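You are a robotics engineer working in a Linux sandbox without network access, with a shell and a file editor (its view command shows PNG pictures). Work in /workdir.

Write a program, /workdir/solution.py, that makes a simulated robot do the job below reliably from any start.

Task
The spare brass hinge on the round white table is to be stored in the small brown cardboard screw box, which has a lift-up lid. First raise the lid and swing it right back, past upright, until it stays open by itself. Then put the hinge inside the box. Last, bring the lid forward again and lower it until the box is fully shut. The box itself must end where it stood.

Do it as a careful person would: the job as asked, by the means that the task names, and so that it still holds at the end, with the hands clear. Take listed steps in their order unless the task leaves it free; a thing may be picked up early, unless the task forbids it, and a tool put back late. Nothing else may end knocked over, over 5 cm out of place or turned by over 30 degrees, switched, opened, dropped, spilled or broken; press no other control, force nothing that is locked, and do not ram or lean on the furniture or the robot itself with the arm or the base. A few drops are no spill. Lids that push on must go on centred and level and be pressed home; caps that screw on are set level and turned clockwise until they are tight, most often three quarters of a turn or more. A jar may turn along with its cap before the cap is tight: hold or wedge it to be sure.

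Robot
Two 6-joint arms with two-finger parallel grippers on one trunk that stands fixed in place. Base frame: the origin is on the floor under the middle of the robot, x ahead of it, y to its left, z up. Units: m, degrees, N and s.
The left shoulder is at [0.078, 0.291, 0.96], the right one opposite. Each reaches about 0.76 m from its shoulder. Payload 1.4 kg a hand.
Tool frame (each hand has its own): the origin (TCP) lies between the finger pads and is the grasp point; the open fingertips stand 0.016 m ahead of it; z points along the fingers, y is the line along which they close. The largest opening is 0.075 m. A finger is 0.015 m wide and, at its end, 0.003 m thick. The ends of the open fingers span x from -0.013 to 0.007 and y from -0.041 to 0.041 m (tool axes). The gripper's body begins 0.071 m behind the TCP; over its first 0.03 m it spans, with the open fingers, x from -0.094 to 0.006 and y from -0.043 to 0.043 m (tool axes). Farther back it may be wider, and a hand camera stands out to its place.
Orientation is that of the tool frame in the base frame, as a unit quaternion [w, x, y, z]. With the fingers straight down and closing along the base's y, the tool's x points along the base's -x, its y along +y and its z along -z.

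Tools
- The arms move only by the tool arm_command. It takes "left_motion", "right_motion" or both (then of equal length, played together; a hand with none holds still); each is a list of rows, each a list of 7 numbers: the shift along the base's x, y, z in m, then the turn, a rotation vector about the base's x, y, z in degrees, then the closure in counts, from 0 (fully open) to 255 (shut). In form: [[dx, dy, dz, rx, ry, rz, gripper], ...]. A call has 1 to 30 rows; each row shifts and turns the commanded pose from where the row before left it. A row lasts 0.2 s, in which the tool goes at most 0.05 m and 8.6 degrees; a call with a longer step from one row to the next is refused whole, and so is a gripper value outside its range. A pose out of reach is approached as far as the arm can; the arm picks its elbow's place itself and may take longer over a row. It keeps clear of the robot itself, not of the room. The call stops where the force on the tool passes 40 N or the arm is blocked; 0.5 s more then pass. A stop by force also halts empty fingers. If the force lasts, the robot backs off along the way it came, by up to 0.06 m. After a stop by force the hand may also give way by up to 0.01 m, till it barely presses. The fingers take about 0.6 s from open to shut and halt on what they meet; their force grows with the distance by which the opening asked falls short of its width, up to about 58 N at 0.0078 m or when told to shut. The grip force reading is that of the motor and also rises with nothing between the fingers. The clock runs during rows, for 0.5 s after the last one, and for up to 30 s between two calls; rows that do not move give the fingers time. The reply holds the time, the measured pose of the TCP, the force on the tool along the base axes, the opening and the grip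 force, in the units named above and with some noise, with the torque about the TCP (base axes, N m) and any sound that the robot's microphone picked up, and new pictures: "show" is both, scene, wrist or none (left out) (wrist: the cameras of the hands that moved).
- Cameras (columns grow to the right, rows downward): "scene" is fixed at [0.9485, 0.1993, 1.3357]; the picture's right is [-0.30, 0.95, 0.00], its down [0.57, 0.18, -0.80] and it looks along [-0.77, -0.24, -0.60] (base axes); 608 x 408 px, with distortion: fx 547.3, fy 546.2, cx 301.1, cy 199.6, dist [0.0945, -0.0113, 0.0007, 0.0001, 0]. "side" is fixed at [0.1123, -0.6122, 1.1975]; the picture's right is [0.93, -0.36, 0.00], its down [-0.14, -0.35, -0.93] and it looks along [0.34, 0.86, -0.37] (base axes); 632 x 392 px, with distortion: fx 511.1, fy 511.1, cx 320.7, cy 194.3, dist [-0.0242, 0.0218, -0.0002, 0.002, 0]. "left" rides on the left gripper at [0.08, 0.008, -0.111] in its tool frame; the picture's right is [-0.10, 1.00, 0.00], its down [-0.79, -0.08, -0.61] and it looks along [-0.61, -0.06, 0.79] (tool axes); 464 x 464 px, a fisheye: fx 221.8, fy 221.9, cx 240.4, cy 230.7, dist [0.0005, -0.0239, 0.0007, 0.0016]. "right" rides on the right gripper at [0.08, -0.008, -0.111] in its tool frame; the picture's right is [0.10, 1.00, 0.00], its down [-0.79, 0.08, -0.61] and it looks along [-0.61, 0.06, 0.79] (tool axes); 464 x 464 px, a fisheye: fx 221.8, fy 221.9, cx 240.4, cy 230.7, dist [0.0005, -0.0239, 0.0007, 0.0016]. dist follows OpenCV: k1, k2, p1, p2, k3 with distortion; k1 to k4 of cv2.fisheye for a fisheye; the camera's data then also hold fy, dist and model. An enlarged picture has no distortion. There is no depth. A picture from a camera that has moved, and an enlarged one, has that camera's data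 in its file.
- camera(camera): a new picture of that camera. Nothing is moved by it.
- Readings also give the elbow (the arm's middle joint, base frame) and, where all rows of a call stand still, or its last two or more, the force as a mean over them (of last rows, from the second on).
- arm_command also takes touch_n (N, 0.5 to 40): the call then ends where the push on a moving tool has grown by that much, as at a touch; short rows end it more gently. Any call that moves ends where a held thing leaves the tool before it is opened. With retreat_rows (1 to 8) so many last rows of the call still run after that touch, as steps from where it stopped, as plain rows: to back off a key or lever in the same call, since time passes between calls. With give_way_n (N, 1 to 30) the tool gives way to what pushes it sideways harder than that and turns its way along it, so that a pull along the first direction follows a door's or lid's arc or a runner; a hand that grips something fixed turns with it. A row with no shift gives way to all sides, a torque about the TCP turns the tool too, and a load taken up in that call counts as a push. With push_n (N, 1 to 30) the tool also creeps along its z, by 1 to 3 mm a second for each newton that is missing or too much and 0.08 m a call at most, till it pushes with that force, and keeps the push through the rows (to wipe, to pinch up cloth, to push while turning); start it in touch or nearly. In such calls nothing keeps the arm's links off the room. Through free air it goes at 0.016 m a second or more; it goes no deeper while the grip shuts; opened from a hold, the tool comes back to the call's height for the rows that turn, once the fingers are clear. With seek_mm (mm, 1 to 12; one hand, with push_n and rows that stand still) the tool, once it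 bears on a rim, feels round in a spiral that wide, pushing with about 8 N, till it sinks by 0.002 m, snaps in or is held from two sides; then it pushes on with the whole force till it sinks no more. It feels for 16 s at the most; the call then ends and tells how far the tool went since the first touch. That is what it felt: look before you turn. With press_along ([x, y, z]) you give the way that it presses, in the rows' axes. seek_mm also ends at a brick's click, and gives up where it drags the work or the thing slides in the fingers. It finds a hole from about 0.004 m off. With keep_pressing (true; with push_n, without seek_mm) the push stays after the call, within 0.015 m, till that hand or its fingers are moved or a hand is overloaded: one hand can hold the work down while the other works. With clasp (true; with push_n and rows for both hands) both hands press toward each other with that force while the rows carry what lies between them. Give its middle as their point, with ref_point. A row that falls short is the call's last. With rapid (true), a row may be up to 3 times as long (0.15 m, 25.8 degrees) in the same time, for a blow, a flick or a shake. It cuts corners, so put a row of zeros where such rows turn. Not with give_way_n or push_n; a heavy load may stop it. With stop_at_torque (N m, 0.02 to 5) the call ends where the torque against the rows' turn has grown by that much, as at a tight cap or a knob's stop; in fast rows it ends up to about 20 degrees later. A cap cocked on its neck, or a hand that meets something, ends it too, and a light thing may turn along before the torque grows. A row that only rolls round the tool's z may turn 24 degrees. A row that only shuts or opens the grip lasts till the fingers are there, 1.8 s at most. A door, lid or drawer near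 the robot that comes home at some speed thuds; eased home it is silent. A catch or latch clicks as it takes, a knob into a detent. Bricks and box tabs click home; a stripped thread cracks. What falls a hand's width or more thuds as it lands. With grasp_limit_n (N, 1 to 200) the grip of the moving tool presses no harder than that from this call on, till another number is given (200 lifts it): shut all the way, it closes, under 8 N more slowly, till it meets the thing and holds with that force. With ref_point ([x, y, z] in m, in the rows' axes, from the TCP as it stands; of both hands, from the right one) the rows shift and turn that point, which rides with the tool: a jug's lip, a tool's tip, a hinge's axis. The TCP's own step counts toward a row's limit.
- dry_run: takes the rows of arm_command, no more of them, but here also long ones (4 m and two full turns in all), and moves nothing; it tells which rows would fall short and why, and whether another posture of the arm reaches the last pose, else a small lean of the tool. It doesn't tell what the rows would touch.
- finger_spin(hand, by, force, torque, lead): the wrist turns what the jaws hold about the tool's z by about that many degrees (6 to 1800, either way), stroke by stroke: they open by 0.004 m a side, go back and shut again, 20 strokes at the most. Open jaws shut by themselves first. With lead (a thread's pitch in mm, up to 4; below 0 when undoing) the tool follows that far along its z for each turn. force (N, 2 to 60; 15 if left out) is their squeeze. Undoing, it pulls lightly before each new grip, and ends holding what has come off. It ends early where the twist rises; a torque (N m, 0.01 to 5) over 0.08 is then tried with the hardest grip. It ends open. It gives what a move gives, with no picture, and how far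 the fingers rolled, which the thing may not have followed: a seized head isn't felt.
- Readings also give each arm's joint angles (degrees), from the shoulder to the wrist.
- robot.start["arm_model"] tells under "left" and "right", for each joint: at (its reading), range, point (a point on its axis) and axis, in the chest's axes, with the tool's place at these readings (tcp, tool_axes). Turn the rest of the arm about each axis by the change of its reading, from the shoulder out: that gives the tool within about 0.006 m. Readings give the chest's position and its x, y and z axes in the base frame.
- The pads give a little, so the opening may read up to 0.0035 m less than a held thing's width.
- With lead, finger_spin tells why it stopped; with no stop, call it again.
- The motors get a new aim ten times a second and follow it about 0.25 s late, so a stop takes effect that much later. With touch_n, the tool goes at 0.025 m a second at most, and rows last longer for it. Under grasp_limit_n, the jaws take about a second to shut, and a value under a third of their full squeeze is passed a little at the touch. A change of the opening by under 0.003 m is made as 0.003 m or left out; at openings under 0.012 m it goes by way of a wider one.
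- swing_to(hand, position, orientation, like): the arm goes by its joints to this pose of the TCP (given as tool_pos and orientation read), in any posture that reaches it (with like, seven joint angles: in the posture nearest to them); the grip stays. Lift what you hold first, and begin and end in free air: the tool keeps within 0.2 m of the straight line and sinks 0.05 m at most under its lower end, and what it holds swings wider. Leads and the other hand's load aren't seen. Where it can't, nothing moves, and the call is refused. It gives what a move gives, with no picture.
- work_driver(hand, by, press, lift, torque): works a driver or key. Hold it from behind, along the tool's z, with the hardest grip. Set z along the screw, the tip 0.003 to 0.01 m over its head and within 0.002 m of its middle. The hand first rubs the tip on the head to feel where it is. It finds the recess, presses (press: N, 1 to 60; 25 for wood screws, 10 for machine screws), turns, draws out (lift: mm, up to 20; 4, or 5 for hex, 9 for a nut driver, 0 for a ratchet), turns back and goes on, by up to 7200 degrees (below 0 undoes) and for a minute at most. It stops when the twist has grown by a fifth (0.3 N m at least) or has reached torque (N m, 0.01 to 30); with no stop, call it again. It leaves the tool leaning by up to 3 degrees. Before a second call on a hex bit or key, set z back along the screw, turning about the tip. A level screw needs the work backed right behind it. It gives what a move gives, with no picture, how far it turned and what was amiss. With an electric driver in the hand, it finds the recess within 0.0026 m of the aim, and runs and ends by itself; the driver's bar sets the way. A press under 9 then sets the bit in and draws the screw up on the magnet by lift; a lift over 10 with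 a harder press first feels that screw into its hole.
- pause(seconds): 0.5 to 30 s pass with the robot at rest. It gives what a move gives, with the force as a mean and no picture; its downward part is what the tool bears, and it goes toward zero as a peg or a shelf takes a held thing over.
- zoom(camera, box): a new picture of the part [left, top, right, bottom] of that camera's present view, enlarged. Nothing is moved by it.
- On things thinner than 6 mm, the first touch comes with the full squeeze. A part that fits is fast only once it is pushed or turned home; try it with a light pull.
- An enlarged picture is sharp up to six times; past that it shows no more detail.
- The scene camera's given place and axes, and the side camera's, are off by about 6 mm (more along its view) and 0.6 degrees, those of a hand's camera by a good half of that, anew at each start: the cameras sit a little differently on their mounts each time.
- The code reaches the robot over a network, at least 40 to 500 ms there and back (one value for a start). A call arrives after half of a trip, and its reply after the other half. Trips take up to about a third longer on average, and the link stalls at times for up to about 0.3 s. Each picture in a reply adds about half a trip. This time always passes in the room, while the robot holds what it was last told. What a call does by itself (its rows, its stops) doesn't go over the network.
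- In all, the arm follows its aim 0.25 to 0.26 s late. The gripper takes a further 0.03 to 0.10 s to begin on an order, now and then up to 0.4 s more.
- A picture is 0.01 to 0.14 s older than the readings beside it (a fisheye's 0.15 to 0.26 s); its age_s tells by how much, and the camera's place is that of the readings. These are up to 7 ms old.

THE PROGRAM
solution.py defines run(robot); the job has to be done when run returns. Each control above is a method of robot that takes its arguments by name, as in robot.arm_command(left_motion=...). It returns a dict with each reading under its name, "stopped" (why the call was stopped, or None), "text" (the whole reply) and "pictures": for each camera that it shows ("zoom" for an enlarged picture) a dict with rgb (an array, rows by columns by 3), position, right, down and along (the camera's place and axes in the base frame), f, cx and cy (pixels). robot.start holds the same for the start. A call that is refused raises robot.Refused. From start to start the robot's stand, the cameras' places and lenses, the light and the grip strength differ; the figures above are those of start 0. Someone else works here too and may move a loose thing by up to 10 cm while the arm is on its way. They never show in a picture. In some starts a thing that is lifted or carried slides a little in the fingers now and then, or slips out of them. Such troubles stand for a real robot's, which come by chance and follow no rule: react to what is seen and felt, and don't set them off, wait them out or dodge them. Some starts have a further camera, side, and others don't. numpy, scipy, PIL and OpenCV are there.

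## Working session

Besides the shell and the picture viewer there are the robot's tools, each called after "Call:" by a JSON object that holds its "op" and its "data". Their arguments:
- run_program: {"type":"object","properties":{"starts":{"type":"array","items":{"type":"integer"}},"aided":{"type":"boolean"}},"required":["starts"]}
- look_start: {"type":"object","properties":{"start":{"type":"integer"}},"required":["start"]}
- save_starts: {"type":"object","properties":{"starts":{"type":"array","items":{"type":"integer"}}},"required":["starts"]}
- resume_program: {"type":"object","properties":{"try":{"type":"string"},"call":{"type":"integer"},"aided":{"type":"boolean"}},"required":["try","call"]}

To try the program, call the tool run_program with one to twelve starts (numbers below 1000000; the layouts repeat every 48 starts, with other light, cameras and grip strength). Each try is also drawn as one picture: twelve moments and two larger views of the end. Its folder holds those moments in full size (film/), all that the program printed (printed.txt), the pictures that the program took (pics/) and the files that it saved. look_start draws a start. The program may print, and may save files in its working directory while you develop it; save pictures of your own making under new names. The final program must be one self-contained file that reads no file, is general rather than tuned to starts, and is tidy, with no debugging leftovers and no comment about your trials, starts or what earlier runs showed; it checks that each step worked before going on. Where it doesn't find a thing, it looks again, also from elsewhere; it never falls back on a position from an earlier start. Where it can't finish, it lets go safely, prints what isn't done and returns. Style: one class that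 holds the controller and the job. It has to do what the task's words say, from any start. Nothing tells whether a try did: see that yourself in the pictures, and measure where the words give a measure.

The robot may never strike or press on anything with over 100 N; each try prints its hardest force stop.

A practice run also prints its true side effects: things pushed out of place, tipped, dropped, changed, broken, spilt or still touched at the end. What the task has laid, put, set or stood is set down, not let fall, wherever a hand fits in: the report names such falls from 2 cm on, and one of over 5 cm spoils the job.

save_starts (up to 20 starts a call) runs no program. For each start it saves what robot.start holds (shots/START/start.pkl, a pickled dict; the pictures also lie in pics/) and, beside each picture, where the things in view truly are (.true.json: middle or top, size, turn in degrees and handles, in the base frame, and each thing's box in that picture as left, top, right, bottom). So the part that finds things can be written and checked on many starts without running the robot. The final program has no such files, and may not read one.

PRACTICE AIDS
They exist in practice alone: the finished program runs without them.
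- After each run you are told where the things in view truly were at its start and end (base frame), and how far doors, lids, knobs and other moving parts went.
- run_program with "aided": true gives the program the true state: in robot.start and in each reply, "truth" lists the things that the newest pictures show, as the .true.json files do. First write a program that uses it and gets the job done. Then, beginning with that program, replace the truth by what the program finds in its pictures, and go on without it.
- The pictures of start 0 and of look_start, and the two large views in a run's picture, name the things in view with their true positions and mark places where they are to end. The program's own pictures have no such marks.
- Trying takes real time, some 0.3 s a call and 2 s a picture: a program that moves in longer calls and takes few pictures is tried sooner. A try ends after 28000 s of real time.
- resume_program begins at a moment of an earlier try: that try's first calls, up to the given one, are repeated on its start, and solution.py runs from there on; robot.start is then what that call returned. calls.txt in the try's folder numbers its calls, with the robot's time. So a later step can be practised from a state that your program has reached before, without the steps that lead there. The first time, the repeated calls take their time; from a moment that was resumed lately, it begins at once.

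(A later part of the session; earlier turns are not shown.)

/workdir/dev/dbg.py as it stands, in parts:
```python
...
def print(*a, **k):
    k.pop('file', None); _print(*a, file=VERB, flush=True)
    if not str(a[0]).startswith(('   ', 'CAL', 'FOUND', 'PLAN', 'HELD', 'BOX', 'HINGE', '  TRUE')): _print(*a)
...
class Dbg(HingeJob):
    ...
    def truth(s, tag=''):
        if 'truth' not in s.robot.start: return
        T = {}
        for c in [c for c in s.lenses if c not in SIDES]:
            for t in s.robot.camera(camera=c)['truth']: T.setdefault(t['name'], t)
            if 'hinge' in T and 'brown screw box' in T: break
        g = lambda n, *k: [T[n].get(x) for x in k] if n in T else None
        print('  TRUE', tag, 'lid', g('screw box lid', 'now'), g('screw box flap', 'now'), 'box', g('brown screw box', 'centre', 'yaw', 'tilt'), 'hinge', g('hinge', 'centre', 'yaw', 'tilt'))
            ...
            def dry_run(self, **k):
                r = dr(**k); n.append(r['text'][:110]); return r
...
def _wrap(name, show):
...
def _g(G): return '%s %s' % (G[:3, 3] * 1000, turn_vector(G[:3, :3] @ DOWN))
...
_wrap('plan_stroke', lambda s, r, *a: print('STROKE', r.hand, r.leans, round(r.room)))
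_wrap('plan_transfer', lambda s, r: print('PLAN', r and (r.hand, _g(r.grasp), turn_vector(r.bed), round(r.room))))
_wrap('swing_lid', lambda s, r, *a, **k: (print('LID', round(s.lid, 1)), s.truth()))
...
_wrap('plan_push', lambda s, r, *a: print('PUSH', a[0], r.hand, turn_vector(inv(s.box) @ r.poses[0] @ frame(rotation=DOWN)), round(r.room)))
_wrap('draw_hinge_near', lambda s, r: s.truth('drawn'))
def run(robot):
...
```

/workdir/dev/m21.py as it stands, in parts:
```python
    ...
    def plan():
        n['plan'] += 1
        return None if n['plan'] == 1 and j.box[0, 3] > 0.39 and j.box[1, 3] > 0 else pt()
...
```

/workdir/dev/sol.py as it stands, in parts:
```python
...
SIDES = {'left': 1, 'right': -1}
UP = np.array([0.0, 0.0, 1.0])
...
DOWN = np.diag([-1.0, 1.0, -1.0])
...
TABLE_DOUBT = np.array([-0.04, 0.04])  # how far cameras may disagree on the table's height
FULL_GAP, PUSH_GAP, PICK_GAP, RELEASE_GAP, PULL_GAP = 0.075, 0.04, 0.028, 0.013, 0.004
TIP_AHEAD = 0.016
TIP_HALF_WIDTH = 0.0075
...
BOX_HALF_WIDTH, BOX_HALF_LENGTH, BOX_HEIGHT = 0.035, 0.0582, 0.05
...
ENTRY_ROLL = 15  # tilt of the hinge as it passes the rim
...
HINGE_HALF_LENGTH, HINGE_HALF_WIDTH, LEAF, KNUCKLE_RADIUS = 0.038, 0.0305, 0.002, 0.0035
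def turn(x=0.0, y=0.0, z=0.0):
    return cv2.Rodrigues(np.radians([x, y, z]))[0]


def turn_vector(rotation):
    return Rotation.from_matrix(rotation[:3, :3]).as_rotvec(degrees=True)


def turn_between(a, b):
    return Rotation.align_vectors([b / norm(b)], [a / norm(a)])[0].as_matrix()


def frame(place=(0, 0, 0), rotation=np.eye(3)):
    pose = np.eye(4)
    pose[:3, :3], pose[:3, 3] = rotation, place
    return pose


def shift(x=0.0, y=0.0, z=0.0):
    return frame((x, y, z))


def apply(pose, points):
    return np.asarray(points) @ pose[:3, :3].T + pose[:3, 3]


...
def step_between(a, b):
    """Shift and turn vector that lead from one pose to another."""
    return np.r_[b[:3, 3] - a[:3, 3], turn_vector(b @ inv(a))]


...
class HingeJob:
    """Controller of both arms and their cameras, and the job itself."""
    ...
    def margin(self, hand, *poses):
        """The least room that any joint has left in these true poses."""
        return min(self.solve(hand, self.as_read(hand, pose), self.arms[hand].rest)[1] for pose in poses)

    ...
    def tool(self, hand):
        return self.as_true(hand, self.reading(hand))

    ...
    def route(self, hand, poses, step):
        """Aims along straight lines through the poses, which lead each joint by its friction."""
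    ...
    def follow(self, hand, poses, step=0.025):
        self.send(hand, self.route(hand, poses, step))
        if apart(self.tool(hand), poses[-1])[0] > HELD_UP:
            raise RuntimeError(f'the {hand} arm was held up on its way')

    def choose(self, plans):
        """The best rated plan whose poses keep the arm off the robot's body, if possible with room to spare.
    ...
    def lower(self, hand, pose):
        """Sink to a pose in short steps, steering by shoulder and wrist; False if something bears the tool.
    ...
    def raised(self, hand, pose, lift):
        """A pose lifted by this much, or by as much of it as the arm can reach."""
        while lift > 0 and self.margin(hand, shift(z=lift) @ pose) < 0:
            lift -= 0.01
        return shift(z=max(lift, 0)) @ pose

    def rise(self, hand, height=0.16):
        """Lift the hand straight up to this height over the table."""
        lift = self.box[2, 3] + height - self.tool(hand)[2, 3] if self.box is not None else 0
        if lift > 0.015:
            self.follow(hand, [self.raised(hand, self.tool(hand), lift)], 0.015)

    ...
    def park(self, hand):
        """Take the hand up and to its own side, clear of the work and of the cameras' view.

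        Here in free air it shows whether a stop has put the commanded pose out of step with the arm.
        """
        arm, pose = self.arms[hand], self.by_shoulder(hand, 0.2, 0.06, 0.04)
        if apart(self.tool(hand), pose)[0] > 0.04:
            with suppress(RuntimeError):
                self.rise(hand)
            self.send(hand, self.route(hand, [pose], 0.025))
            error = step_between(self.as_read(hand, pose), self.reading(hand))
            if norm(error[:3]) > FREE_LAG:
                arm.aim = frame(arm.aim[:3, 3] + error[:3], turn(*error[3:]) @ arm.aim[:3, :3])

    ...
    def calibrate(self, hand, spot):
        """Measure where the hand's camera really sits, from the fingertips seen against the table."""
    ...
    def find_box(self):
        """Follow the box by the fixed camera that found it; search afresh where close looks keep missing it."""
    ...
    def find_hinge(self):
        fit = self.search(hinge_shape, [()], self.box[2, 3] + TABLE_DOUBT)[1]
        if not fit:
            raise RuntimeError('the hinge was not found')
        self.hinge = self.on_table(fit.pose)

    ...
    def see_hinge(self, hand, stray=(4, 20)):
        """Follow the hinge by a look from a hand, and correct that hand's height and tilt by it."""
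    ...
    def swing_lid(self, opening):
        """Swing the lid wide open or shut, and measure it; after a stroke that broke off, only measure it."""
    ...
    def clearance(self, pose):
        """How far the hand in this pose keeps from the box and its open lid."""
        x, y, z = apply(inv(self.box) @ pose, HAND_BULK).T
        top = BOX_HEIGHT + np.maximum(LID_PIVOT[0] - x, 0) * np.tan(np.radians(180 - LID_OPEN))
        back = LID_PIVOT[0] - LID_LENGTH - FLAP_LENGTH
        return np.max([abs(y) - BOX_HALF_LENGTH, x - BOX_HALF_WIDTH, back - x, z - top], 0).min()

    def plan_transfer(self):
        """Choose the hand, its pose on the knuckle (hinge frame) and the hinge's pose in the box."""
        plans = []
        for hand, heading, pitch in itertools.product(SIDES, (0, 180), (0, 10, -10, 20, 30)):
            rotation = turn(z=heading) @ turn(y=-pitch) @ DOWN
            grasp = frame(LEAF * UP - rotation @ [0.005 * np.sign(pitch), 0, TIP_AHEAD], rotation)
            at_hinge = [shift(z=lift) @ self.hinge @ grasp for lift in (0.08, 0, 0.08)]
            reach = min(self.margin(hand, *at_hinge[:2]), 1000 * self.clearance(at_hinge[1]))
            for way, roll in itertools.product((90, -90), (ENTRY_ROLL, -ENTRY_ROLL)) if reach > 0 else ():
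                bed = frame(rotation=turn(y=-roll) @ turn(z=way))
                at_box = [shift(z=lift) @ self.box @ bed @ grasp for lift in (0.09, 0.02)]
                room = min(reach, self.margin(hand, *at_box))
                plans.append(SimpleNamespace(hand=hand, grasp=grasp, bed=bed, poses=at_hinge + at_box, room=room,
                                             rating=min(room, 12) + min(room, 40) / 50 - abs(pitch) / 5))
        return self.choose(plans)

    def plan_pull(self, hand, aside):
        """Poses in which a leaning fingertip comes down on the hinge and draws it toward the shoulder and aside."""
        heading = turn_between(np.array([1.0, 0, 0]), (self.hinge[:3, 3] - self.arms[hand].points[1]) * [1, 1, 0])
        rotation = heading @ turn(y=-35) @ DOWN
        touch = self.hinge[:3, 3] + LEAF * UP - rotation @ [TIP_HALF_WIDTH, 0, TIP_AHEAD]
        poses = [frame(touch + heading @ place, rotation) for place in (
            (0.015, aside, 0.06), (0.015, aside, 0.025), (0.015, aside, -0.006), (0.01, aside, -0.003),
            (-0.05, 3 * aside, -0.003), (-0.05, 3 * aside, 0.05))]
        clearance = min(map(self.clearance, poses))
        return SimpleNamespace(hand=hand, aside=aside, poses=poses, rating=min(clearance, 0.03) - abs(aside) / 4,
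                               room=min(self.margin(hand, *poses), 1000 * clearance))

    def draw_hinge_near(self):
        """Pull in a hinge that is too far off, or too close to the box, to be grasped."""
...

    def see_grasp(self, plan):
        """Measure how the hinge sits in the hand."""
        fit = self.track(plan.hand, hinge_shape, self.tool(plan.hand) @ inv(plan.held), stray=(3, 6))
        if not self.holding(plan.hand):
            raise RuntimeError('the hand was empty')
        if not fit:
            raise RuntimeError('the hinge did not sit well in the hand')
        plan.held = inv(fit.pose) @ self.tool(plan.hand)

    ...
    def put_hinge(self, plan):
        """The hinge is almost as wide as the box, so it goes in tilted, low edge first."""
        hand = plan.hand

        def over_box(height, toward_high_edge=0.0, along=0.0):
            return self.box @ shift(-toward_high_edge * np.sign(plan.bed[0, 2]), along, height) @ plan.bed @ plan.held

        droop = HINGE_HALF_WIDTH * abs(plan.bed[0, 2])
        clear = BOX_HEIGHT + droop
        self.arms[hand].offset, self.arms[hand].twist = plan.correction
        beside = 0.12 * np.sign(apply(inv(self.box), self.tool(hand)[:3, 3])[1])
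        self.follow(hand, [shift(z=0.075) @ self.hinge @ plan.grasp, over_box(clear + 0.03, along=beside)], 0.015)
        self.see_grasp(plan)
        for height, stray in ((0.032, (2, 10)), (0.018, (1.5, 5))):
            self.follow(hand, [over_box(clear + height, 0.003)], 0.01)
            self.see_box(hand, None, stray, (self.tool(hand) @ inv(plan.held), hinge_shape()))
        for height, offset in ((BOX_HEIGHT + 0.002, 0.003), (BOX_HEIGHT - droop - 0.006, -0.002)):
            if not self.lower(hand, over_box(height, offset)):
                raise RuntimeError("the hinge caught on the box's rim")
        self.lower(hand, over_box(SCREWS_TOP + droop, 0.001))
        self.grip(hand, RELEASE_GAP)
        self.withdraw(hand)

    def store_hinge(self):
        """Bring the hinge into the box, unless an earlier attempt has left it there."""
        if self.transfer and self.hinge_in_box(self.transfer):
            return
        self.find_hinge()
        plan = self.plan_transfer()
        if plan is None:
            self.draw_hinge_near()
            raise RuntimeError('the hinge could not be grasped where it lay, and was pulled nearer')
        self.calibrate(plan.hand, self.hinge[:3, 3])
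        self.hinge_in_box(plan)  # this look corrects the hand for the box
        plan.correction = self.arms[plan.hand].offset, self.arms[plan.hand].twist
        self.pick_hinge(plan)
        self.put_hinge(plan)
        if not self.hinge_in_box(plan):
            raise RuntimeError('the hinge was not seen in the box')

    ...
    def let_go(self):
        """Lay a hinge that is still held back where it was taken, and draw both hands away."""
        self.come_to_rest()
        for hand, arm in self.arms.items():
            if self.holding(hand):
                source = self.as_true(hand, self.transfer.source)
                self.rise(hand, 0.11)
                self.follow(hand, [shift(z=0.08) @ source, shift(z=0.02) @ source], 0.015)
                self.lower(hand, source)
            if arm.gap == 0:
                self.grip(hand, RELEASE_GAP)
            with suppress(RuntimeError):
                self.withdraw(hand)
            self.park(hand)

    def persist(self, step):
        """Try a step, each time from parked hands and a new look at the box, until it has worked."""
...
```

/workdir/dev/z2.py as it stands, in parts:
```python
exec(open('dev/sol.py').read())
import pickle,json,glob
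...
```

```bash
cd /workdir; python3 - <<'E'
p='dev/sol.py'; s=open(p).read()
def rep(a,b):
    global s
    assert s.count(a)==1,(s.count(a),a)
    s=s.replace(a,b)
a=s.index("    def plan_transfer(self):"); b=s.index("    def plan_pull(")
s=s[:a]+'''    def transfers(self, hinge):
        """Ways to fetch the hinge: the hand, its pose on the knuckle (hinge frame), the hinge's pose in the box."""
        beside = 0.12 * np.sign(apply(inv(self.box), hinge[:3, 3])[1])
        for hand, heading, pitch in itertools.product(SIDES, (0, 180), (0, 10, -10, 20, 30)):
            rotation = turn(z=heading) @ turn(y=-pitch) @ DOWN
            grasp = frame(LEAF * UP - rotation @ [0.005 * np.sign(pitch), 0, TIP_AHEAD], rotation)
            at_hinge = [shift(z=lift) @ hinge @ grasp for lift in (0.08, 0, 0.08)]
            reach = min(self.margin(hand, *at_hinge[:2]), 1000 * self.clearance(at_hinge[1]))
            for way, roll in itertools.product((90, -90), (ENTRY_ROLL, -ENTRY_ROLL)) if reach > 0 else ():
                bed = frame(rotation=turn(y=-roll) @ turn(z=way))
                at_box = [self.box @ shift(0, y, z) @ bed @ grasp for y, z in ((beside, 0.09), (0, 0.09), (0, 0.02))]
                room = min(reach, self.margin(hand, *at_box))
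                yield SimpleNamespace(hand=hand, grasp=grasp, bed=bed, beside=beside, poses=at_hinge + at_box,
                                      room=room, rating=min(room, 12) + min(room, 40) / 50 - abs(pitch) / 5)

'''+s[b:]
rep("plan = self.plan_transfer()","plan = self.choose(self.transfers(self.hinge))")
rep("""        beside = 0.12 * np.sign(apply(inv(self.box), self.tool(hand)[:3, 3])[1])
        self.follow(hand, [shift(z=0.075) @ self.hinge @ plan.grasp, over_box(clear + 0.03, along=beside)], 0.015)
""","""        lifted = self.raised(hand, self.hinge @ plan.grasp, 0.075)
        self.follow(hand, [lifted, over_box(clear + 0.03, along=plan.beside)], 0.015)
""")
rep("""                self.rise(hand, 0.11)
                self.follow(hand, [shift(z=0.08) @ source, shift(z=0.02) @ source], 0.015)
                self.lower(hand, source)
""","""                with suppress(RuntimeError):
                    self.rise(hand, 0.11)
                    self.follow(hand, [self.raised(hand, source, lift) for lift in (0.08, 0.02)], 0.015)
                self.lower(hand, source)
""")
open(p,'w').write(s)
p='dev/dbg.py'; s=open(p).read()
rep("""_wrap('plan_transfer', lambda s, r: print('PLAN', r and (r.hand, _g(r.grasp), turn_vector(r.bed), round(r.room))))""",
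"""_wrap('choose', lambda s, r, *a: (r is None or hasattr(r, 'bed')) and print('PLAN', r and (r.hand, _g(r.grasp), turn_vector(r.bed), round(r.room))))""")
open(p,'w').write(s)
E
cat > dev/m25.py <<'E'

def MAIN(j):
    j.find_box()
    n = int(np.argmin([norm(j.box[:2, 3] - b) for b in ((.46, .07), (.375, -.205), (.36, .02), (.41, .07))]))
    j.box = j.home = frame((*((.46, .07), (.375, -.205), (.36, .02), (.41, .07))[n], .72), turn(z=-15 if n == 1 else 30))
    res = []
    for y in (-0.09, -0.12, -0.16, -0.2, -0.25):
        out = []
        for x in (-0.12, -0.07, -0.02, 0.03, 0.08):
            cell = []
            for yaw in (-30, 15, 60, 105):
                j.hinge = j.box @ frame((x, y, 0), turn(z=yaw))
                c = apply(inv(j.box) @ j.hinge, [(a, b, 0) for a in np.linspace(-.038, .038, 5) for b in np.linspace(-.03, .03, 5)])
                if ((abs(c[:, 0]) < .036) & (abs(c[:, 1]) < .059)).any() or np.hypot(x + .021, y + .156) > .115: cell.append(' - '); continue
                T = list(j.transfers(j.hinge)); P = j.choose(T)
                cell.append(('DRY' if any(t.room > 0 for t in T) else 'NO!') if P is None else '%s%2d' % (P.hand[0], min(P.room, 99)))
            out.append(' '.join(cell))
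        print('y', y, ' | '.join(out))
E
cat dev/sol.py dev/dbg.py dev/m25.py > solution.py
```

```text
(no output)
```

Call:
{"op": "run_program", "data": {"starts": [0,1,2,3], "aided": true}}

```text
start 0: the program ran to its end; ended at 51 s after 62 calls; force stops 0; side effects: none; picture: runs/045_start0/film.png
truly, at the start (base frame, m): screw box lid middle [0.458, 0.069, 0.771], turned to -0.0 degrees (shut 0.0, open 150.0); hinge middle [0.52, -0.076, 0.723], turned 90.0 degrees; brown screw box middle [0.46, 0.07, 0.745], turned 120.0 degrees; screw box flap middle [0.496, 0.091, 0.77], turned to 4.0 degrees (shut 90.0, open 0.0)
truly, at the end (base frame, m): screw box lid middle [0.458, 0.069, 0.771], turned to -0.0 degrees (shut 0.0, open 150.0); hinge middle [0.52, -0.076, 0.723], turned 90.0 degrees; brown screw box middle [0.46, 0.07, 0.745], turned 120.0 degrees; corner block middle [0.13, -0.645, 0.822], turned 98.0 degrees; short rail middle [0.41, -0.65, 0.81], turned -179.0 degrees; long rail middle [0.565, -0.531, 0.83], turned 180.0 degrees; long rail middle [0.58, -0.528, 0.81], turned -180.0 degrees; screw box flap middle [0.496, 0.091, 0.77], turned to 4.0 degrees (shut 90.0, open 0.0); corner block middle [0.055, -0.65, 0.822], turned 85.0 degrees
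truly, parts that move: screw box lid turns from 0 (shut) to 150 (open) degrees: -0 at the start, -0 to -0 on the way, -0 at the end; screw box flap turns from 90 (shut) to 0 (open) degrees: 4 at the start, 4 to 4 on the way, 4 at the end
y -0.09  -   -   -   -  | NO! NO! NO! r 2 |  -   -   -   -  |  -  r 4  -   -  |  -   -   -   - 
y -0.12 r21 r 9 r12 r 4 | r14 r13 r12 r10 | NO! r23 r16 r 7 | NO! r21 NO! l 1 | NO! NO! NO! NO!
y -0.16 r23 r23 r12 r22 | r16 r15 r18 r20 | r25 r26 r21 r13 | r19 r21 NO! NO! | NO! NO! NO! NO!
y -0.2 r23 r23 r23 r23 | r11 r12 r23 r22 | r26 r26 r11 r11 | r21 r21 NO! NO! | NO! NO! NO! NO!
y -0.25  -   -   -   -  | r28 r28 r21 r16 | r26 r23 r11 r12 | r21 r19 NO! NO! |  -   -   -   -

start 1: the program ran to its end; ended at 113 s after 286 calls; force stops 0; side effects: none; picture: runs/045_start1/film.png
truly, at the start (base frame, m): screw box lid middle [0.372, -0.204, 0.771], turned to -0.0 degrees (shut 0.0, open 150.0); hinge middle [0.314, -0.351, 0.723], turned 45.0 degrees; brown screw box middle [0.375, -0.205, 0.745], turned 75.0 degrees; screw box flap middle [0.415, -0.216, 0.77], turned to 4.0 degrees (shut 90.0, open 0.0)
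truly, at the end (base frame, m): screw box lid middle [0.372, -0.204, 0.771], turned to -0.0 degrees (shut 0.0, open 150.0); hinge middle [0.314, -0.351, 0.723], turned 45.0 degrees; brown screw box middle [0.375, -0.205, 0.745], turned 75.0 degrees; screw box flap middle [0.415, -0.216, 0.77], turned to 4.0 degrees (shut 90.0, open 0.0)
truly, parts that move: screw box lid turns from 0 (shut) to 150 (open) degrees: -0 at the start, -0 to -0 on the way, -0 at the end; screw box flap turns from 90 (shut) to 0 (open) degrees: 4 at the start, 4 to 4 on the way, 4 at the end
y -0.09  -   -   -   -  | NO! NO! NO! r 2 |  -   -   -   -  |  -  r 8  -   -  |  -   -   -   - 
y -0.12 r26 r 2 DRY DRY | r14 r13 r12 r10 | r15 r13 r16 r10 | r19 r27 r16 r11 | r19 r29 r35 r18
y -0.16 r 7 r18 DRY DRY | r33 r35 r 8 r20 | r35 r35 r21 r35 | r35 r35 r21 r35 | r35 r35 r35 r35
y -0.2 DRY r31 DRY DRY | r39 r34 r29 r29 | r35 r35 r35 r35 | r35 r35 r35 r35 | r35 r35 r35 r35
y -0.25  -   -   -   -  | r39 r39 r30 r34 | r35 r35 r35 r35 | r35 r35 r35 r35 |  -   -   -   -

start 2: the program ran to its end; ended at 47 s after 82 calls; force stops 0; side effects: none; picture: runs/045_start2/film.png
truly, at the start (base frame, m): screw box lid middle [0.358, 0.019, 0.771], turned to -0.0 degrees (shut 0.0, open 150.0); hinge middle [0.42, -0.126, 0.723], turned 90.0 degrees; brown screw box middle [0.36, 0.02, 0.745], turned 120.0 degrees; screw box flap middle [0.396, 0.041, 0.77], turned to 4.0 degrees (shut 90.0, open 0.0)
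truly, at the end (base frame, m): screw box lid middle [0.358, 0.019, 0.771], turned to -0.0 degrees (shut 0.0, open 150.0); hinge middle [0.42, -0.126, 0.723], turned 90.0 degrees; brown screw box middle [0.36, 0.02, 0.745], turned 120.0 degrees; long rail middle [0.465, -0.581, 0.83], turned 180.0 degrees; long rail middle [0.48, -0.578, 0.81], turned -180.0 degrees; short rail middle [0.31, -0.7, 0.81], turned -179.0 degrees; screw box flap middle [0.396, 0.041, 0.77], turned to 4.0 degrees (shut 90.0, open 0.0)
truly, parts that move: screw box lid turns from 0 (shut) to 150 (open) degrees: -0 at the start, -0 to -0 on the way, -0 at the end; screw box flap turns from 90 (shut) to 0 (open) degrees: 4 at the start, 4 to 4 on the way, 4 at the end
y -0.09  -   -   -   -  | NO! NO! NO! r 2 |  -   -   -   -  |  -  r 8  -   -  |  -   -   -   - 
y -0.12 r21 l12 r 9 r 4 | r14 r13 r12 r10 | r15 r13 r16 r10 | r19 r21 r16 r11 | r15 r15 r16 r13
y -0.16 r35 r35 r12 r24 | r35 r35 r10 r20 | r32 r32 r21 r35 | r21 r21 r21 r27 | r14 r14 r16 r14
y -0.2 r35 r35 r35 r35 | r35 r35 r35 r35 | r31 r31 r35 r34 | r19 r20 r26 r25 | r11 r11 r11 r12
y -0.25  -   -   -   -  | r35 r35 r35 r35 | r28 r29 r34 r32 | r11 r15 r24 r22 |  -   -   -   -

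start 3: the program ran to its end; ended at 87 s after 78 calls; force stops 0; side effects: none; picture: runs/045_start3/film.png
truly, at the start (base frame, m): screw box lid middle [0.408, 0.069, 0.771], turned to -0.0 degrees (shut 0.0, open 150.0); hinge middle [0.47, -0.076, 0.723], turned 90.0 degrees; brown screw box middle [0.41, 0.07, 0.745], turned 120.0 degrees; screw box flap middle [0.446, 0.091, 0.77], turned to 4.0 degrees (shut 90.0, open 0.0)
truly, at the end (base frame, m): screw box lid middle [0.408, 0.069, 0.771], turned to -0.0 degrees (shut 0.0, open 150.0); hinge middle [0.47, -0.076, 0.723], turned 90.0 degrees; brown screw box middle [0.41, 0.07, 0.745], turned 120.0 degrees; long rail middle [0.515, -0.531, 0.83], turned 180.0 degrees; long rail middle [0.53, -0.528, 0.81], turned -180.0 degrees; short rail middle [0.36, -0.65, 0.81], turned -179.0 degrees; screw box flap middle [0.446, 0.091, 0.77], turned to 4.0 degrees (shut 90.0, open 0.0); corner block middle [0.08, -0.645, 0.822], turned 98.0 degrees; corner block middle [0.005, -0.65, 0.822], turned 85.0 degrees
truly, parts that move: screw box lid turns from 0 (shut) to 150 (open) degrees: -0 at the start, -0 to -0 on the way, -0 at the end; screw box flap turns from 90 (shut) to 0 (open) degrees: 4 at the start, 4 to 4 on the way, 4 at the end
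y -0.09  -   -   -   -  | NO! NO! NO! r 2 |  -   -   -   -  |  -  l 6  -   -  |  -   -   -   - 
y -0.12 r21 l12 r12 l 4 | r14 r13 r12 r10 | r13 r16 r16 r10 | l 2 r23 r16 r 9 | l 5 r24 l 1 l 5
y -0.16 r36 r35 r10 r24 | r29 r28 r18 r20 | r12 r33 r21 r23 | r25 r29 r18 r12 | r19 r24 NO! l 5
y -0.2 r36 r36 r36 r36 | r28 r28 r32 r32 | r32 r32 r21 r22 | r28 r29 r11 r11 | r24 r24 NO! NO!
y -0.25  -   -   -   -  | r26 r26 r31 r30 | r28 r28 r20 r17 | r25 r23 r14 r 8 |  -   -   -   -
```

```bash
cd /workdir; python3 - <<'E'
p='dev/sol.py'; s=open(p).read()
def rep(a,b):
    global s
    assert s.count(a)==1,(s.count(a),a)
    s=s.replace(a,b)
a=s.index("    def plan_pull("); b=s.index("    def see_grasp(")
s=s[:a]+'''    def plan_drag(self, spot, hand, lean, leaf):
        """Poses in which a fingertip comes down on one leaf and slides the hinge toward a spot."""
        place, tip = self.hinge[:3, 3], apply(self.hinge, (0, leaf * HINGE_HALF_WIDTH / 2, LEAF))
        way = (spot - place) * min(1, 0.08 / norm(spot - place))
        heading = turn_between(np.array([1.0, 0, 0]), (place - self.arms[hand].points[1]) * [1, 1, 0])
        rotation = heading @ turn(y=-lean) @ DOWN
        touch = tip - rotation @ [TIP_HALF_WIDTH * np.sign(lean), 0, TIP_AHEAD]
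        poses = [frame(touch + part * way + lift * UP, rotation) for part, lift in (
            (0, 0.06), (0, 0.025), (0, -0.006), (0.1, -0.01), (1, -0.01), (1, 0.05))]
        room = min(self.margin(hand, *poses), 1000 * min(map(self.clearance, poses)))
        behind_knuckle = (place - tip) @ way > 0
        return SimpleNamespace(hand=hand, lean=lean, leaf=leaf, poses=poses, room=room,
                               rating=min(room, 15) + 3 * behind_knuckle + lean / 20)

    def drag_hinge(self, spot):
        """Slide a hinge that is too far off, or too close to the box or the robot, to where it can be grasped."""
        plan = self.choose(self.plan_drag(spot, *way) for way in itertools.product(SIDES, (35, 15, -15), (1, -1)))
        if plan is None:
            raise RuntimeError('the hinge was out of reach')
        hand = plan.hand
        self.calibrate(hand, spot)
        self.arms[hand].gap = DRAG_GAP
        self.follow(hand, [self.raised(hand, plan.poses[0], 0.06)])
        for stage in (0, 1):
            self.follow(hand, [plan.poses[stage]], 0.015)
            self.see_hinge(hand)
            plan = self.plan_drag(spot, hand, plan.lean, plan.leaf)
        self.lower(hand, plan.poses[2])
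        self.follow(hand, plan.poses[3:], 0.005)

'''+s[b:]
rep("RELEASE_GAP, PULL_GAP =","RELEASE_GAP, DRAG_GAP =")
rep("""        beside = 0.12 * np.sign(apply(inv(self.box), hinge[:3, 3])[1])
""","""        beside = 0.12 * self.hinge_side()
""")
rep('''    def transfers(self, hinge):
        """Ways to fetch the hinge: the hand, its pose on the knuckle (hinge frame), the hinge's pose in the box."""
''','''    def hinge_side(self):
        """At which end of the box the hinge lies: 1 or -1."""
        return np.copysign(1, apply(inv(self.box), self.hinge[:3, 3])[1])

    def transfers(self):
        """Ways to fetch the hinge: the hand, its pose on the knuckle (hinge frame), the hinge's pose in the box."""
''')
rep("shift(z=lift) @ hinge @ grasp for","shift(z=lift) @ self.hinge @ grasp for")
rep("self.choose(self.transfers(self.hinge))","self.choose(self.transfers())")
rep("""            self.draw_hinge_near()
            raise RuntimeError('the hinge could not be grasped where it lay, and was pulled nearer')
""","""            self.drag_hinge(apply(self.box, (-BOX_HALF_WIDTH, 3 * BOX_HALF_LENGTH * self.hinge_side(), 0)))
            raise RuntimeError('the hinge could not be grasped where it lay, and was slid to a clear spot')
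""")
open(p,'w').write(s)
p='dev/dbg.py'; s=open(p).read()
rep("_wrap('draw_hinge_near', lambda s, r: s.truth('drawn'))","_wrap('drag_hinge', lambda s, r, *a: s.truth('drawn'))\n_wrap('choose', lambda s, r, *a: hasattr(r, 'leaf') and print('DRAG', r.hand, r.lean, r.leaf, round(r.room)))")
open(p,'w').write(s)
E
cat > dev/m26.py <<'E'

def MAIN(j):
    j.find_box()
    n = int(np.argmin([norm(j.box[:2, 3] - b) for b in ((.46, .07), (.375, -.205), (.36, .02), (.41, .07))]))
    j.box = j.home = frame((*((.46, .07), (.375, -.205), (.36, .02), (.41, .07))[n], .72), turn(z=-15 if n == 1 else 30))
    spot = apply(j.box, (-BOX_HALF_WIDTH, -3 * BOX_HALF_LENGTH, 0))
    for y in (-0.09, -0.12, -0.16, -0.2, -0.25):
        out = []
        for x in (-0.15, -0.12, -0.07, -0.02, 0.03, 0.08, 0.11):
            cell = []
            for yaw in (-30, 60):
                j.hinge = j.box @ frame((x, y, 0), turn(z=yaw))
                c = apply(inv(j.box) @ j.hinge, [(a, b, 0) for a in np.linspace(-.038, .038, 5) for b in np.linspace(-.03, .03, 5)])
                if ((abs(c[:, 0]) < .036) & (abs(c[:, 1]) < .059)).any() or np.hypot(x + .021, y + .156) > .145 or np.hypot(x + .035, y + .175) < .07: cell.append('   -   '); continue
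                T = [j.plan_drag(spot, *w) for w in itertools.product(SIDES, (35, 15, -15), (1, -1))]; P = HingeJob.choose(j, T)
                cell.append(('  DRY  ' if any(t.room > 0 for t in T) else '  NO!  ') if P is None else '%s%+3d/%2d' % (P.hand[0], P.lean, min(P.room, 99)))
            out.append(' '.join(cell))
        print('y', y, '|'.join(out))
E
cat dev/sol.py dev/dbg.py dev/m26.py > solution.py
```

```text
(no output)
```

Call:
{"op": "run_program", "data": {"starts": [0,1,3], "aided": true}}

```text
start 0: the program ran to its end; ended at 32 s after 48 calls; force stops 0; side effects: none; picture: runs/046_start0/film.png
truly, at the start (base frame, m): screw box lid middle [0.458, 0.069, 0.771], turned to -0.0 degrees (shut 0.0, open 150.0); hinge middle [0.52, -0.076, 0.723], turned 90.0 degrees; brown screw box middle [0.46, 0.07, 0.745], turned 120.0 degrees; screw box flap middle [0.496, 0.091, 0.77], turned to 4.0 degrees (shut 90.0, open 0.0)
truly, at the end (base frame, m): screw box lid middle [0.458, 0.069, 0.771], turned to -0.0 degrees (shut 0.0, open 150.0); hinge middle [0.52, -0.076, 0.723], turned 90.0 degrees; brown screw box middle [0.46, 0.07, 0.745], turned 120.0 degrees; corner block middle [0.13, -0.645, 0.822], turned 98.0 degrees; short rail middle [0.41, -0.65, 0.81], turned -179.0 degrees; long rail middle [0.565, -0.531, 0.83], turned 180.0 degrees; long rail middle [0.58, -0.528, 0.81], turned -180.0 degrees; screw box flap middle [0.496, 0.091, 0.77], turned to 4.0 degrees (shut 90.0, open 0.0); corner block middle [0.055, -0.65, 0.822], turned 85.0 degrees
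truly, parts that move: screw box lid turns from 0 (shut) to 150 (open) degrees: -0 at the start, -0 to -0 on the way, -0 at the end; screw box flap turns from 90 (shut) to 0 (open) degrees: 4 at the start, 4 to 4 on the way, 4 at the end
y -0.09 r+35/ 4 r+35/ 3|r+35/ 4 r+35/ 3|r+35/ 5   NO!  |   -       -   |   -       -   |r+35/11 r+35/ 6|   -       -   
y -0.12 r+35/32 r+35/26|r+35/12 r+15/15|   -       -   |   -       -   |r+35/13 r+35/26|r+35/12 r+35/14|  NO!   r+35/ 3
y -0.16 r+35/39 r+35/37|r+35/47 r+35/45|   -       -   |   -       -   |   -       -   |r+35/21 r+35/26|  NO!   r+35/ 2
y -0.2 r+35/41 r+35/39|r+35/49 r+35/46|   -       -   |   -       -   |   -       -   |r+35/18 r+35/24|  NO!     NO!  
y -0.25    -       -   |r+35/53 r+35/50|r+35/66 r+35/62|r+35/58 r+35/52|r+35/39 r+35/30|r+35/11 r+35/18|   -       -

start 1: the program ran to its end; ended at 59 s after 131 calls; force stops 0; side effects: none; picture: runs/046_start1/film.png
truly, at the start (base frame, m): screw box lid middle [0.372, -0.204, 0.771], turned to -0.0 degrees (shut 0.0, open 150.0); hinge middle [0.314, -0.351, 0.723], turned 45.0 degrees; brown screw box middle [0.375, -0.205, 0.745], turned 75.0 degrees; screw box flap middle [0.415, -0.216, 0.77], turned to 4.0 degrees (shut 90.0, open 0.0)
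truly, at the end (base frame, m): screw box lid middle [0.372, -0.204, 0.771], turned to -0.0 degrees (shut 0.0, open 150.0); hinge middle [0.314, -0.351, 0.723], turned 45.0 degrees; brown screw box middle [0.375, -0.205, 0.745], turned 75.0 degrees; screw box flap middle [0.415, -0.216, 0.77], turned to 4.0 degrees (shut 90.0, open 0.0)
truly, parts that move: screw box lid turns from 0 (shut) to 150 (open) degrees: -0 at the start, -0 to -0 on the way, -0 at the end; screw box flap turns from 90 (shut) to 0 (open) degrees: 4 at the start, 4 to 4 on the way, 4 at the end
y -0.09   NO!     NO!  |  NO!     NO!  |  DRY     DRY  |   -       -   |   -       -   |r+35/18 r+35/14|   -       -   
y -0.12   DRY     DRY  |  DRY   r-15/ 3|   -       -   |   -       -   |r+15/16 r+15/30|r+35/16 r+35/21|r+35/21 r+35/27
y -0.16   DRY     DRY  |r-15/39 r-15/39|   -       -   |   -       -   |   -       -   |r+35/18 r+35/19|r+35/25 r+35/26
y -0.2   DRY     DRY  |  DRY     DRY  |   -       -   |   -       -   |   -       -   |r+35/18 r+35/19|r+35/25 r+35/26
y -0.25    -       -   |  DRY     DRY  |r-15/40 r-15/38|r-15/35 r+15/32|r-15/28 r+15/35|r+15/39 r+35/23|   -       -

start 3: the program ran to its end; ended at 49 s after 51 calls; force stops 0; side effects: none; picture: runs/046_start3/film.png
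truly, at the start (base frame, m): screw box lid middle [0.408, 0.069, 0.771], turned to -0.0 degrees (shut 0.0, open 150.0); hinge middle [0.47, -0.076, 0.723], turned 90.0 degrees; brown screw box middle [0.41, 0.07, 0.745], turned 120.0 degrees; screw box flap middle [0.446, 0.091, 0.77], turned to 4.0 degrees (shut 90.0, open 0.0)
truly, at the end (base frame, m): screw box lid middle [0.408, 0.069, 0.771], turned to -0.0 degrees (shut 0.0, open 150.0); hinge middle [0.47, -0.076, 0.723], turned 90.0 degrees; brown screw box middle [0.41, 0.07, 0.745], turned 120.0 degrees; long rail middle [0.515, -0.531, 0.83], turned 180.0 degrees; long rail middle [0.53, -0.528, 0.81], turned -180.0 degrees; short rail middle [0.36, -0.65, 0.81], turned -179.0 degrees; screw box flap middle [0.446, 0.091, 0.77], turned to 4.0 degrees (shut 90.0, open 0.0); corner block middle [0.08, -0.645, 0.822], turned 98.0 degrees; corner block middle [0.005, -0.65, 0.822], turned 85.0 degrees
truly, parts that move: screw box lid turns from 0 (shut) to 150 (open) degrees: -0 at the start, -0 to -0 on the way, -0 at the end; screw box flap turns from 90 (shut) to 0 (open) degrees: 4 at the start, 4 to 4 on the way, 4 at the end
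y -0.09 r+35/ 2 r+35/ 7|r+35/ 2 r+35/ 0|r+35/ 8 r+35/ 3|   -       -   |   -       -   |r+35/13 r+35/14|   -       -   
y -0.12 r+35/28 r+35/24|r+35/29 r+35/26|   -       -   |   -       -   |r+35/14 r+35/28|r+35/14 r+35/28|r+35/21 r+35/18
y -0.16 r+35/28 r+35/26|r+35/35 r+35/34|   -       -   |   -       -   |   -       -   |r+35/38 r+35/35|r+35/22 r+35/17
y -0.2 r+35/29 r+35/27|r+35/37 r+35/34|   -       -   |   -       -   |   -       -   |r+35/37 r+35/33|r+35/21 r+35/15
y -0.25    -       -   |r+35/40 r+35/37|r+35/52 r+35/58|r+35/58 r+35/64|r+35/58 r+35/51|r+35/39 r+35/30|   -       -
```

```bash
cd /workdir; python3 - <<'E'
p='dev/sol.py'; s=open(p).read()
def rep(a,b):
    global s
    assert s.count(a)==1,(s.count(a),a)
    s=s.replace(a,b)
rep("""        plan = self.choose(self.plan_drag(spot, *way) for way in itertools.product(SIDES, (35, 15, -15), (1, -1)))
""","""        ways = itertools.product(SIDES, (35, 15, -15, -30), (1, -1))
        plan = self.choose(self.plan_drag(spot, *way) for way in ways)
""")
open(p,'w').write(s)
E
cat > dev/m27.py <<'E'

def MAIN(j):
    j.find_box()
    for h in SIDES: j.park(h)
    j.box = j.home = frame((.375, -.205, .72), turn(z=-15))
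    spot = apply(j.box, (-BOX_HALF_WIDTH, -3 * BOX_HALF_LENGTH, 0))
    for x, y in ((-.07, -.09), (-.11, -.12), (-.12, -.16), (-.11, -.2), (-.09, -.23), (-.15, -.16)):
        j.hinge = j.box @ frame((x, y, 0), turn(z=60)); out = []
        for lean in (15, -15, -30):
            for leaf in (1, -1):
                P = j.plan_drag(spot, 'right', lean, leaf)
                try:
                    aims = j.route('right', P.poses, 0.05); aims = [j.arms['right'].aim, *aims[::-1][::1 + len(aims) // 30][::-1]]
                    t = j.robot.dry_run(right_motion=[[*step_between(a, b).tolist(), 0] for a, b in zip(aims, aims[1:])])['text']
                except RuntimeError as e: t = str(e)
                out.append('%d/%d:%d %s' % (lean, leaf, P.room, 'ok' if 'every row' in t else t[:150 if leaf == 1 and lean == -15 else 24]))
        print(x, y, np.round(j.hinge[:2, 3], 3).tolist(), out)
E
cat dev/sol.py dev/dbg.py dev/m27.py > solution.py
```

```text
(no output)
```

Call:
{"op": "run_program", "data": {"starts": [1], "aided": true}}

```text
start 1: the program ran to its end; ended at 19 s after 45 calls; force stops 0; side effects: none; picture: runs/047_start1/film.png
truly, at the start (base frame, m): screw box lid middle [0.372, -0.204, 0.771], turned to -0.0 degrees (shut 0.0, open 150.0); hinge middle [0.314, -0.351, 0.723], turned 45.0 degrees; brown screw box middle [0.375, -0.205, 0.745], turned 75.0 degrees; screw box flap middle [0.415, -0.216, 0.77], turned to 4.0 degrees (shut 90.0, open 0.0)
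truly, at the end (base frame, m): screw box lid middle [0.372, -0.204, 0.771], turned to -0.0 degrees (shut 0.0, open 150.0); hinge middle [0.314, -0.351, 0.723], turned 45.0 degrees; brown screw box middle [0.375, -0.205, 0.745], turned 75.0 degrees; screw box flap middle [0.415, -0.216, 0.77], turned to 4.0 degrees (shut 90.0, open 0.0)
truly, parts that move: screw box lid turns from 0 (shut) to 150 (open) degrees: -0 at the start, -0 to -0 on the way, -0 at the end; screw box flap turns from 90 (shut) to 0 (open) degrees: 4 at the start, 4 to 4 on the way, 4 at the end
-0.07 -0.09 [0.284, -0.274] ['15/1:-16 right hand would fall sh', '15/-1:0 ok', '-15/1:-24 ok', '-15/-1:-13 ok', '-30/1:-31 ok', '-30/-1:-23 ok']
-0.11 -0.12 [0.238, -0.292] ['15/1:1 right hand would fall sh', '15/-1:15 right hand would fall sh', '-15/1:-9 ok', '-15/-1:3 ok', '-30/1:-21 ok', '-30/-1:-7 ok']
-0.12 -0.16 [0.218, -0.328] ['15/1:6 right hand would fall sh', '15/-1:11 right hand would fall sh', "-15/1:33 right hand would fall short: row 12 (row 12: the arm would meet the robot's body; short by 0.014 m and 1.0 degrees; another posture of the arm reaches", '-15/-1:39 ok', '-30/1:25 ok', '-30/-1:21 ok']
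-0.11 -0.2 [0.217, -0.37] ['15/1:8 right hand would fall sh', '15/-1:15 right hand would fall sh', "-15/1:36 right hand would fall short: row 12 (row 12: the arm would meet the robot's body; short by 0.015 m and 1.0 degrees; another posture of the arm reaches", '-15/-1:38 ok', '-30/1:25 ok', '-30/-1:20 ok']
-0.09 -0.23 [0.229, -0.404] ['15/1:14 right hand would fall sh', '15/-1:21 right hand would fall sh', "-15/1:42 right hand would fall short: row 11, 12 (row 11: the arm would meet the robot's body; short by 0.004 m and 0.0 degrees; another posture of the arm rea", '-15/-1:38 ok', '-30/1:26 ok', '-30/-1:21 ok']
-0.15 -0.16 [0.189, -0.321] ['15/1:0 right hand would fall sh', '15/-1:5 right hand would fall sh', "-15/1:26 right hand would fall short: row 6, 7, 8, 9, 10, 11, 12 (row 6: the arm would meet the robot's body; short by 0.007 m and 1.0 degrees; another posture", '-15/-1:32 right hand would fall sh', '-30/1:29 right hand would fall sh', '-30/-1:26 ok']
```

```bash
cd /workdir; cat > dev/m28.py <<'E'

def MAIN(j):
    if not j.persist(lambda: j.swing_lid(True)): return
    n = int(np.argmin([norm(j.box[:2, 3] - b) for b in ((.46, .07), (.375, -.205), (.36, .02), (.41, .07))]))
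    target = ((.065, -.17), (-.115, -.18), (-.075, -.10), (.06, -.115))[n]
    def away():
        j.find_hinge(); j.drag_hinge(apply(j.box, (*target, 0)))
    for k in range(2):
        j.persist(away); j.let_go(); j.find_hinge()
        here = apply(inv(j.box), j.hinge[:3, 3])[:2]
        print('AT', np.round(here * 1000), 'target', target)
        if norm(here - target) < 0.015: break
    transfers = j.transfers; calls = []
    def once():
        calls.append(1)
        print('AT', np.round(apply(inv(j.box), j.hinge[:3, 3])[:2] * 1000), 'yaw', np.round(turn_vector(inv(j.box) @ j.hinge)[2]))
        return transfers() if len(calls) > 1 else []
    j.transfers = once
    print(j.persist(j.store_hinge)); j.let_go()
E
cat dev/sol.py dev/dbg.py dev/m28.py > solution.py
```

```text
(no output)
```

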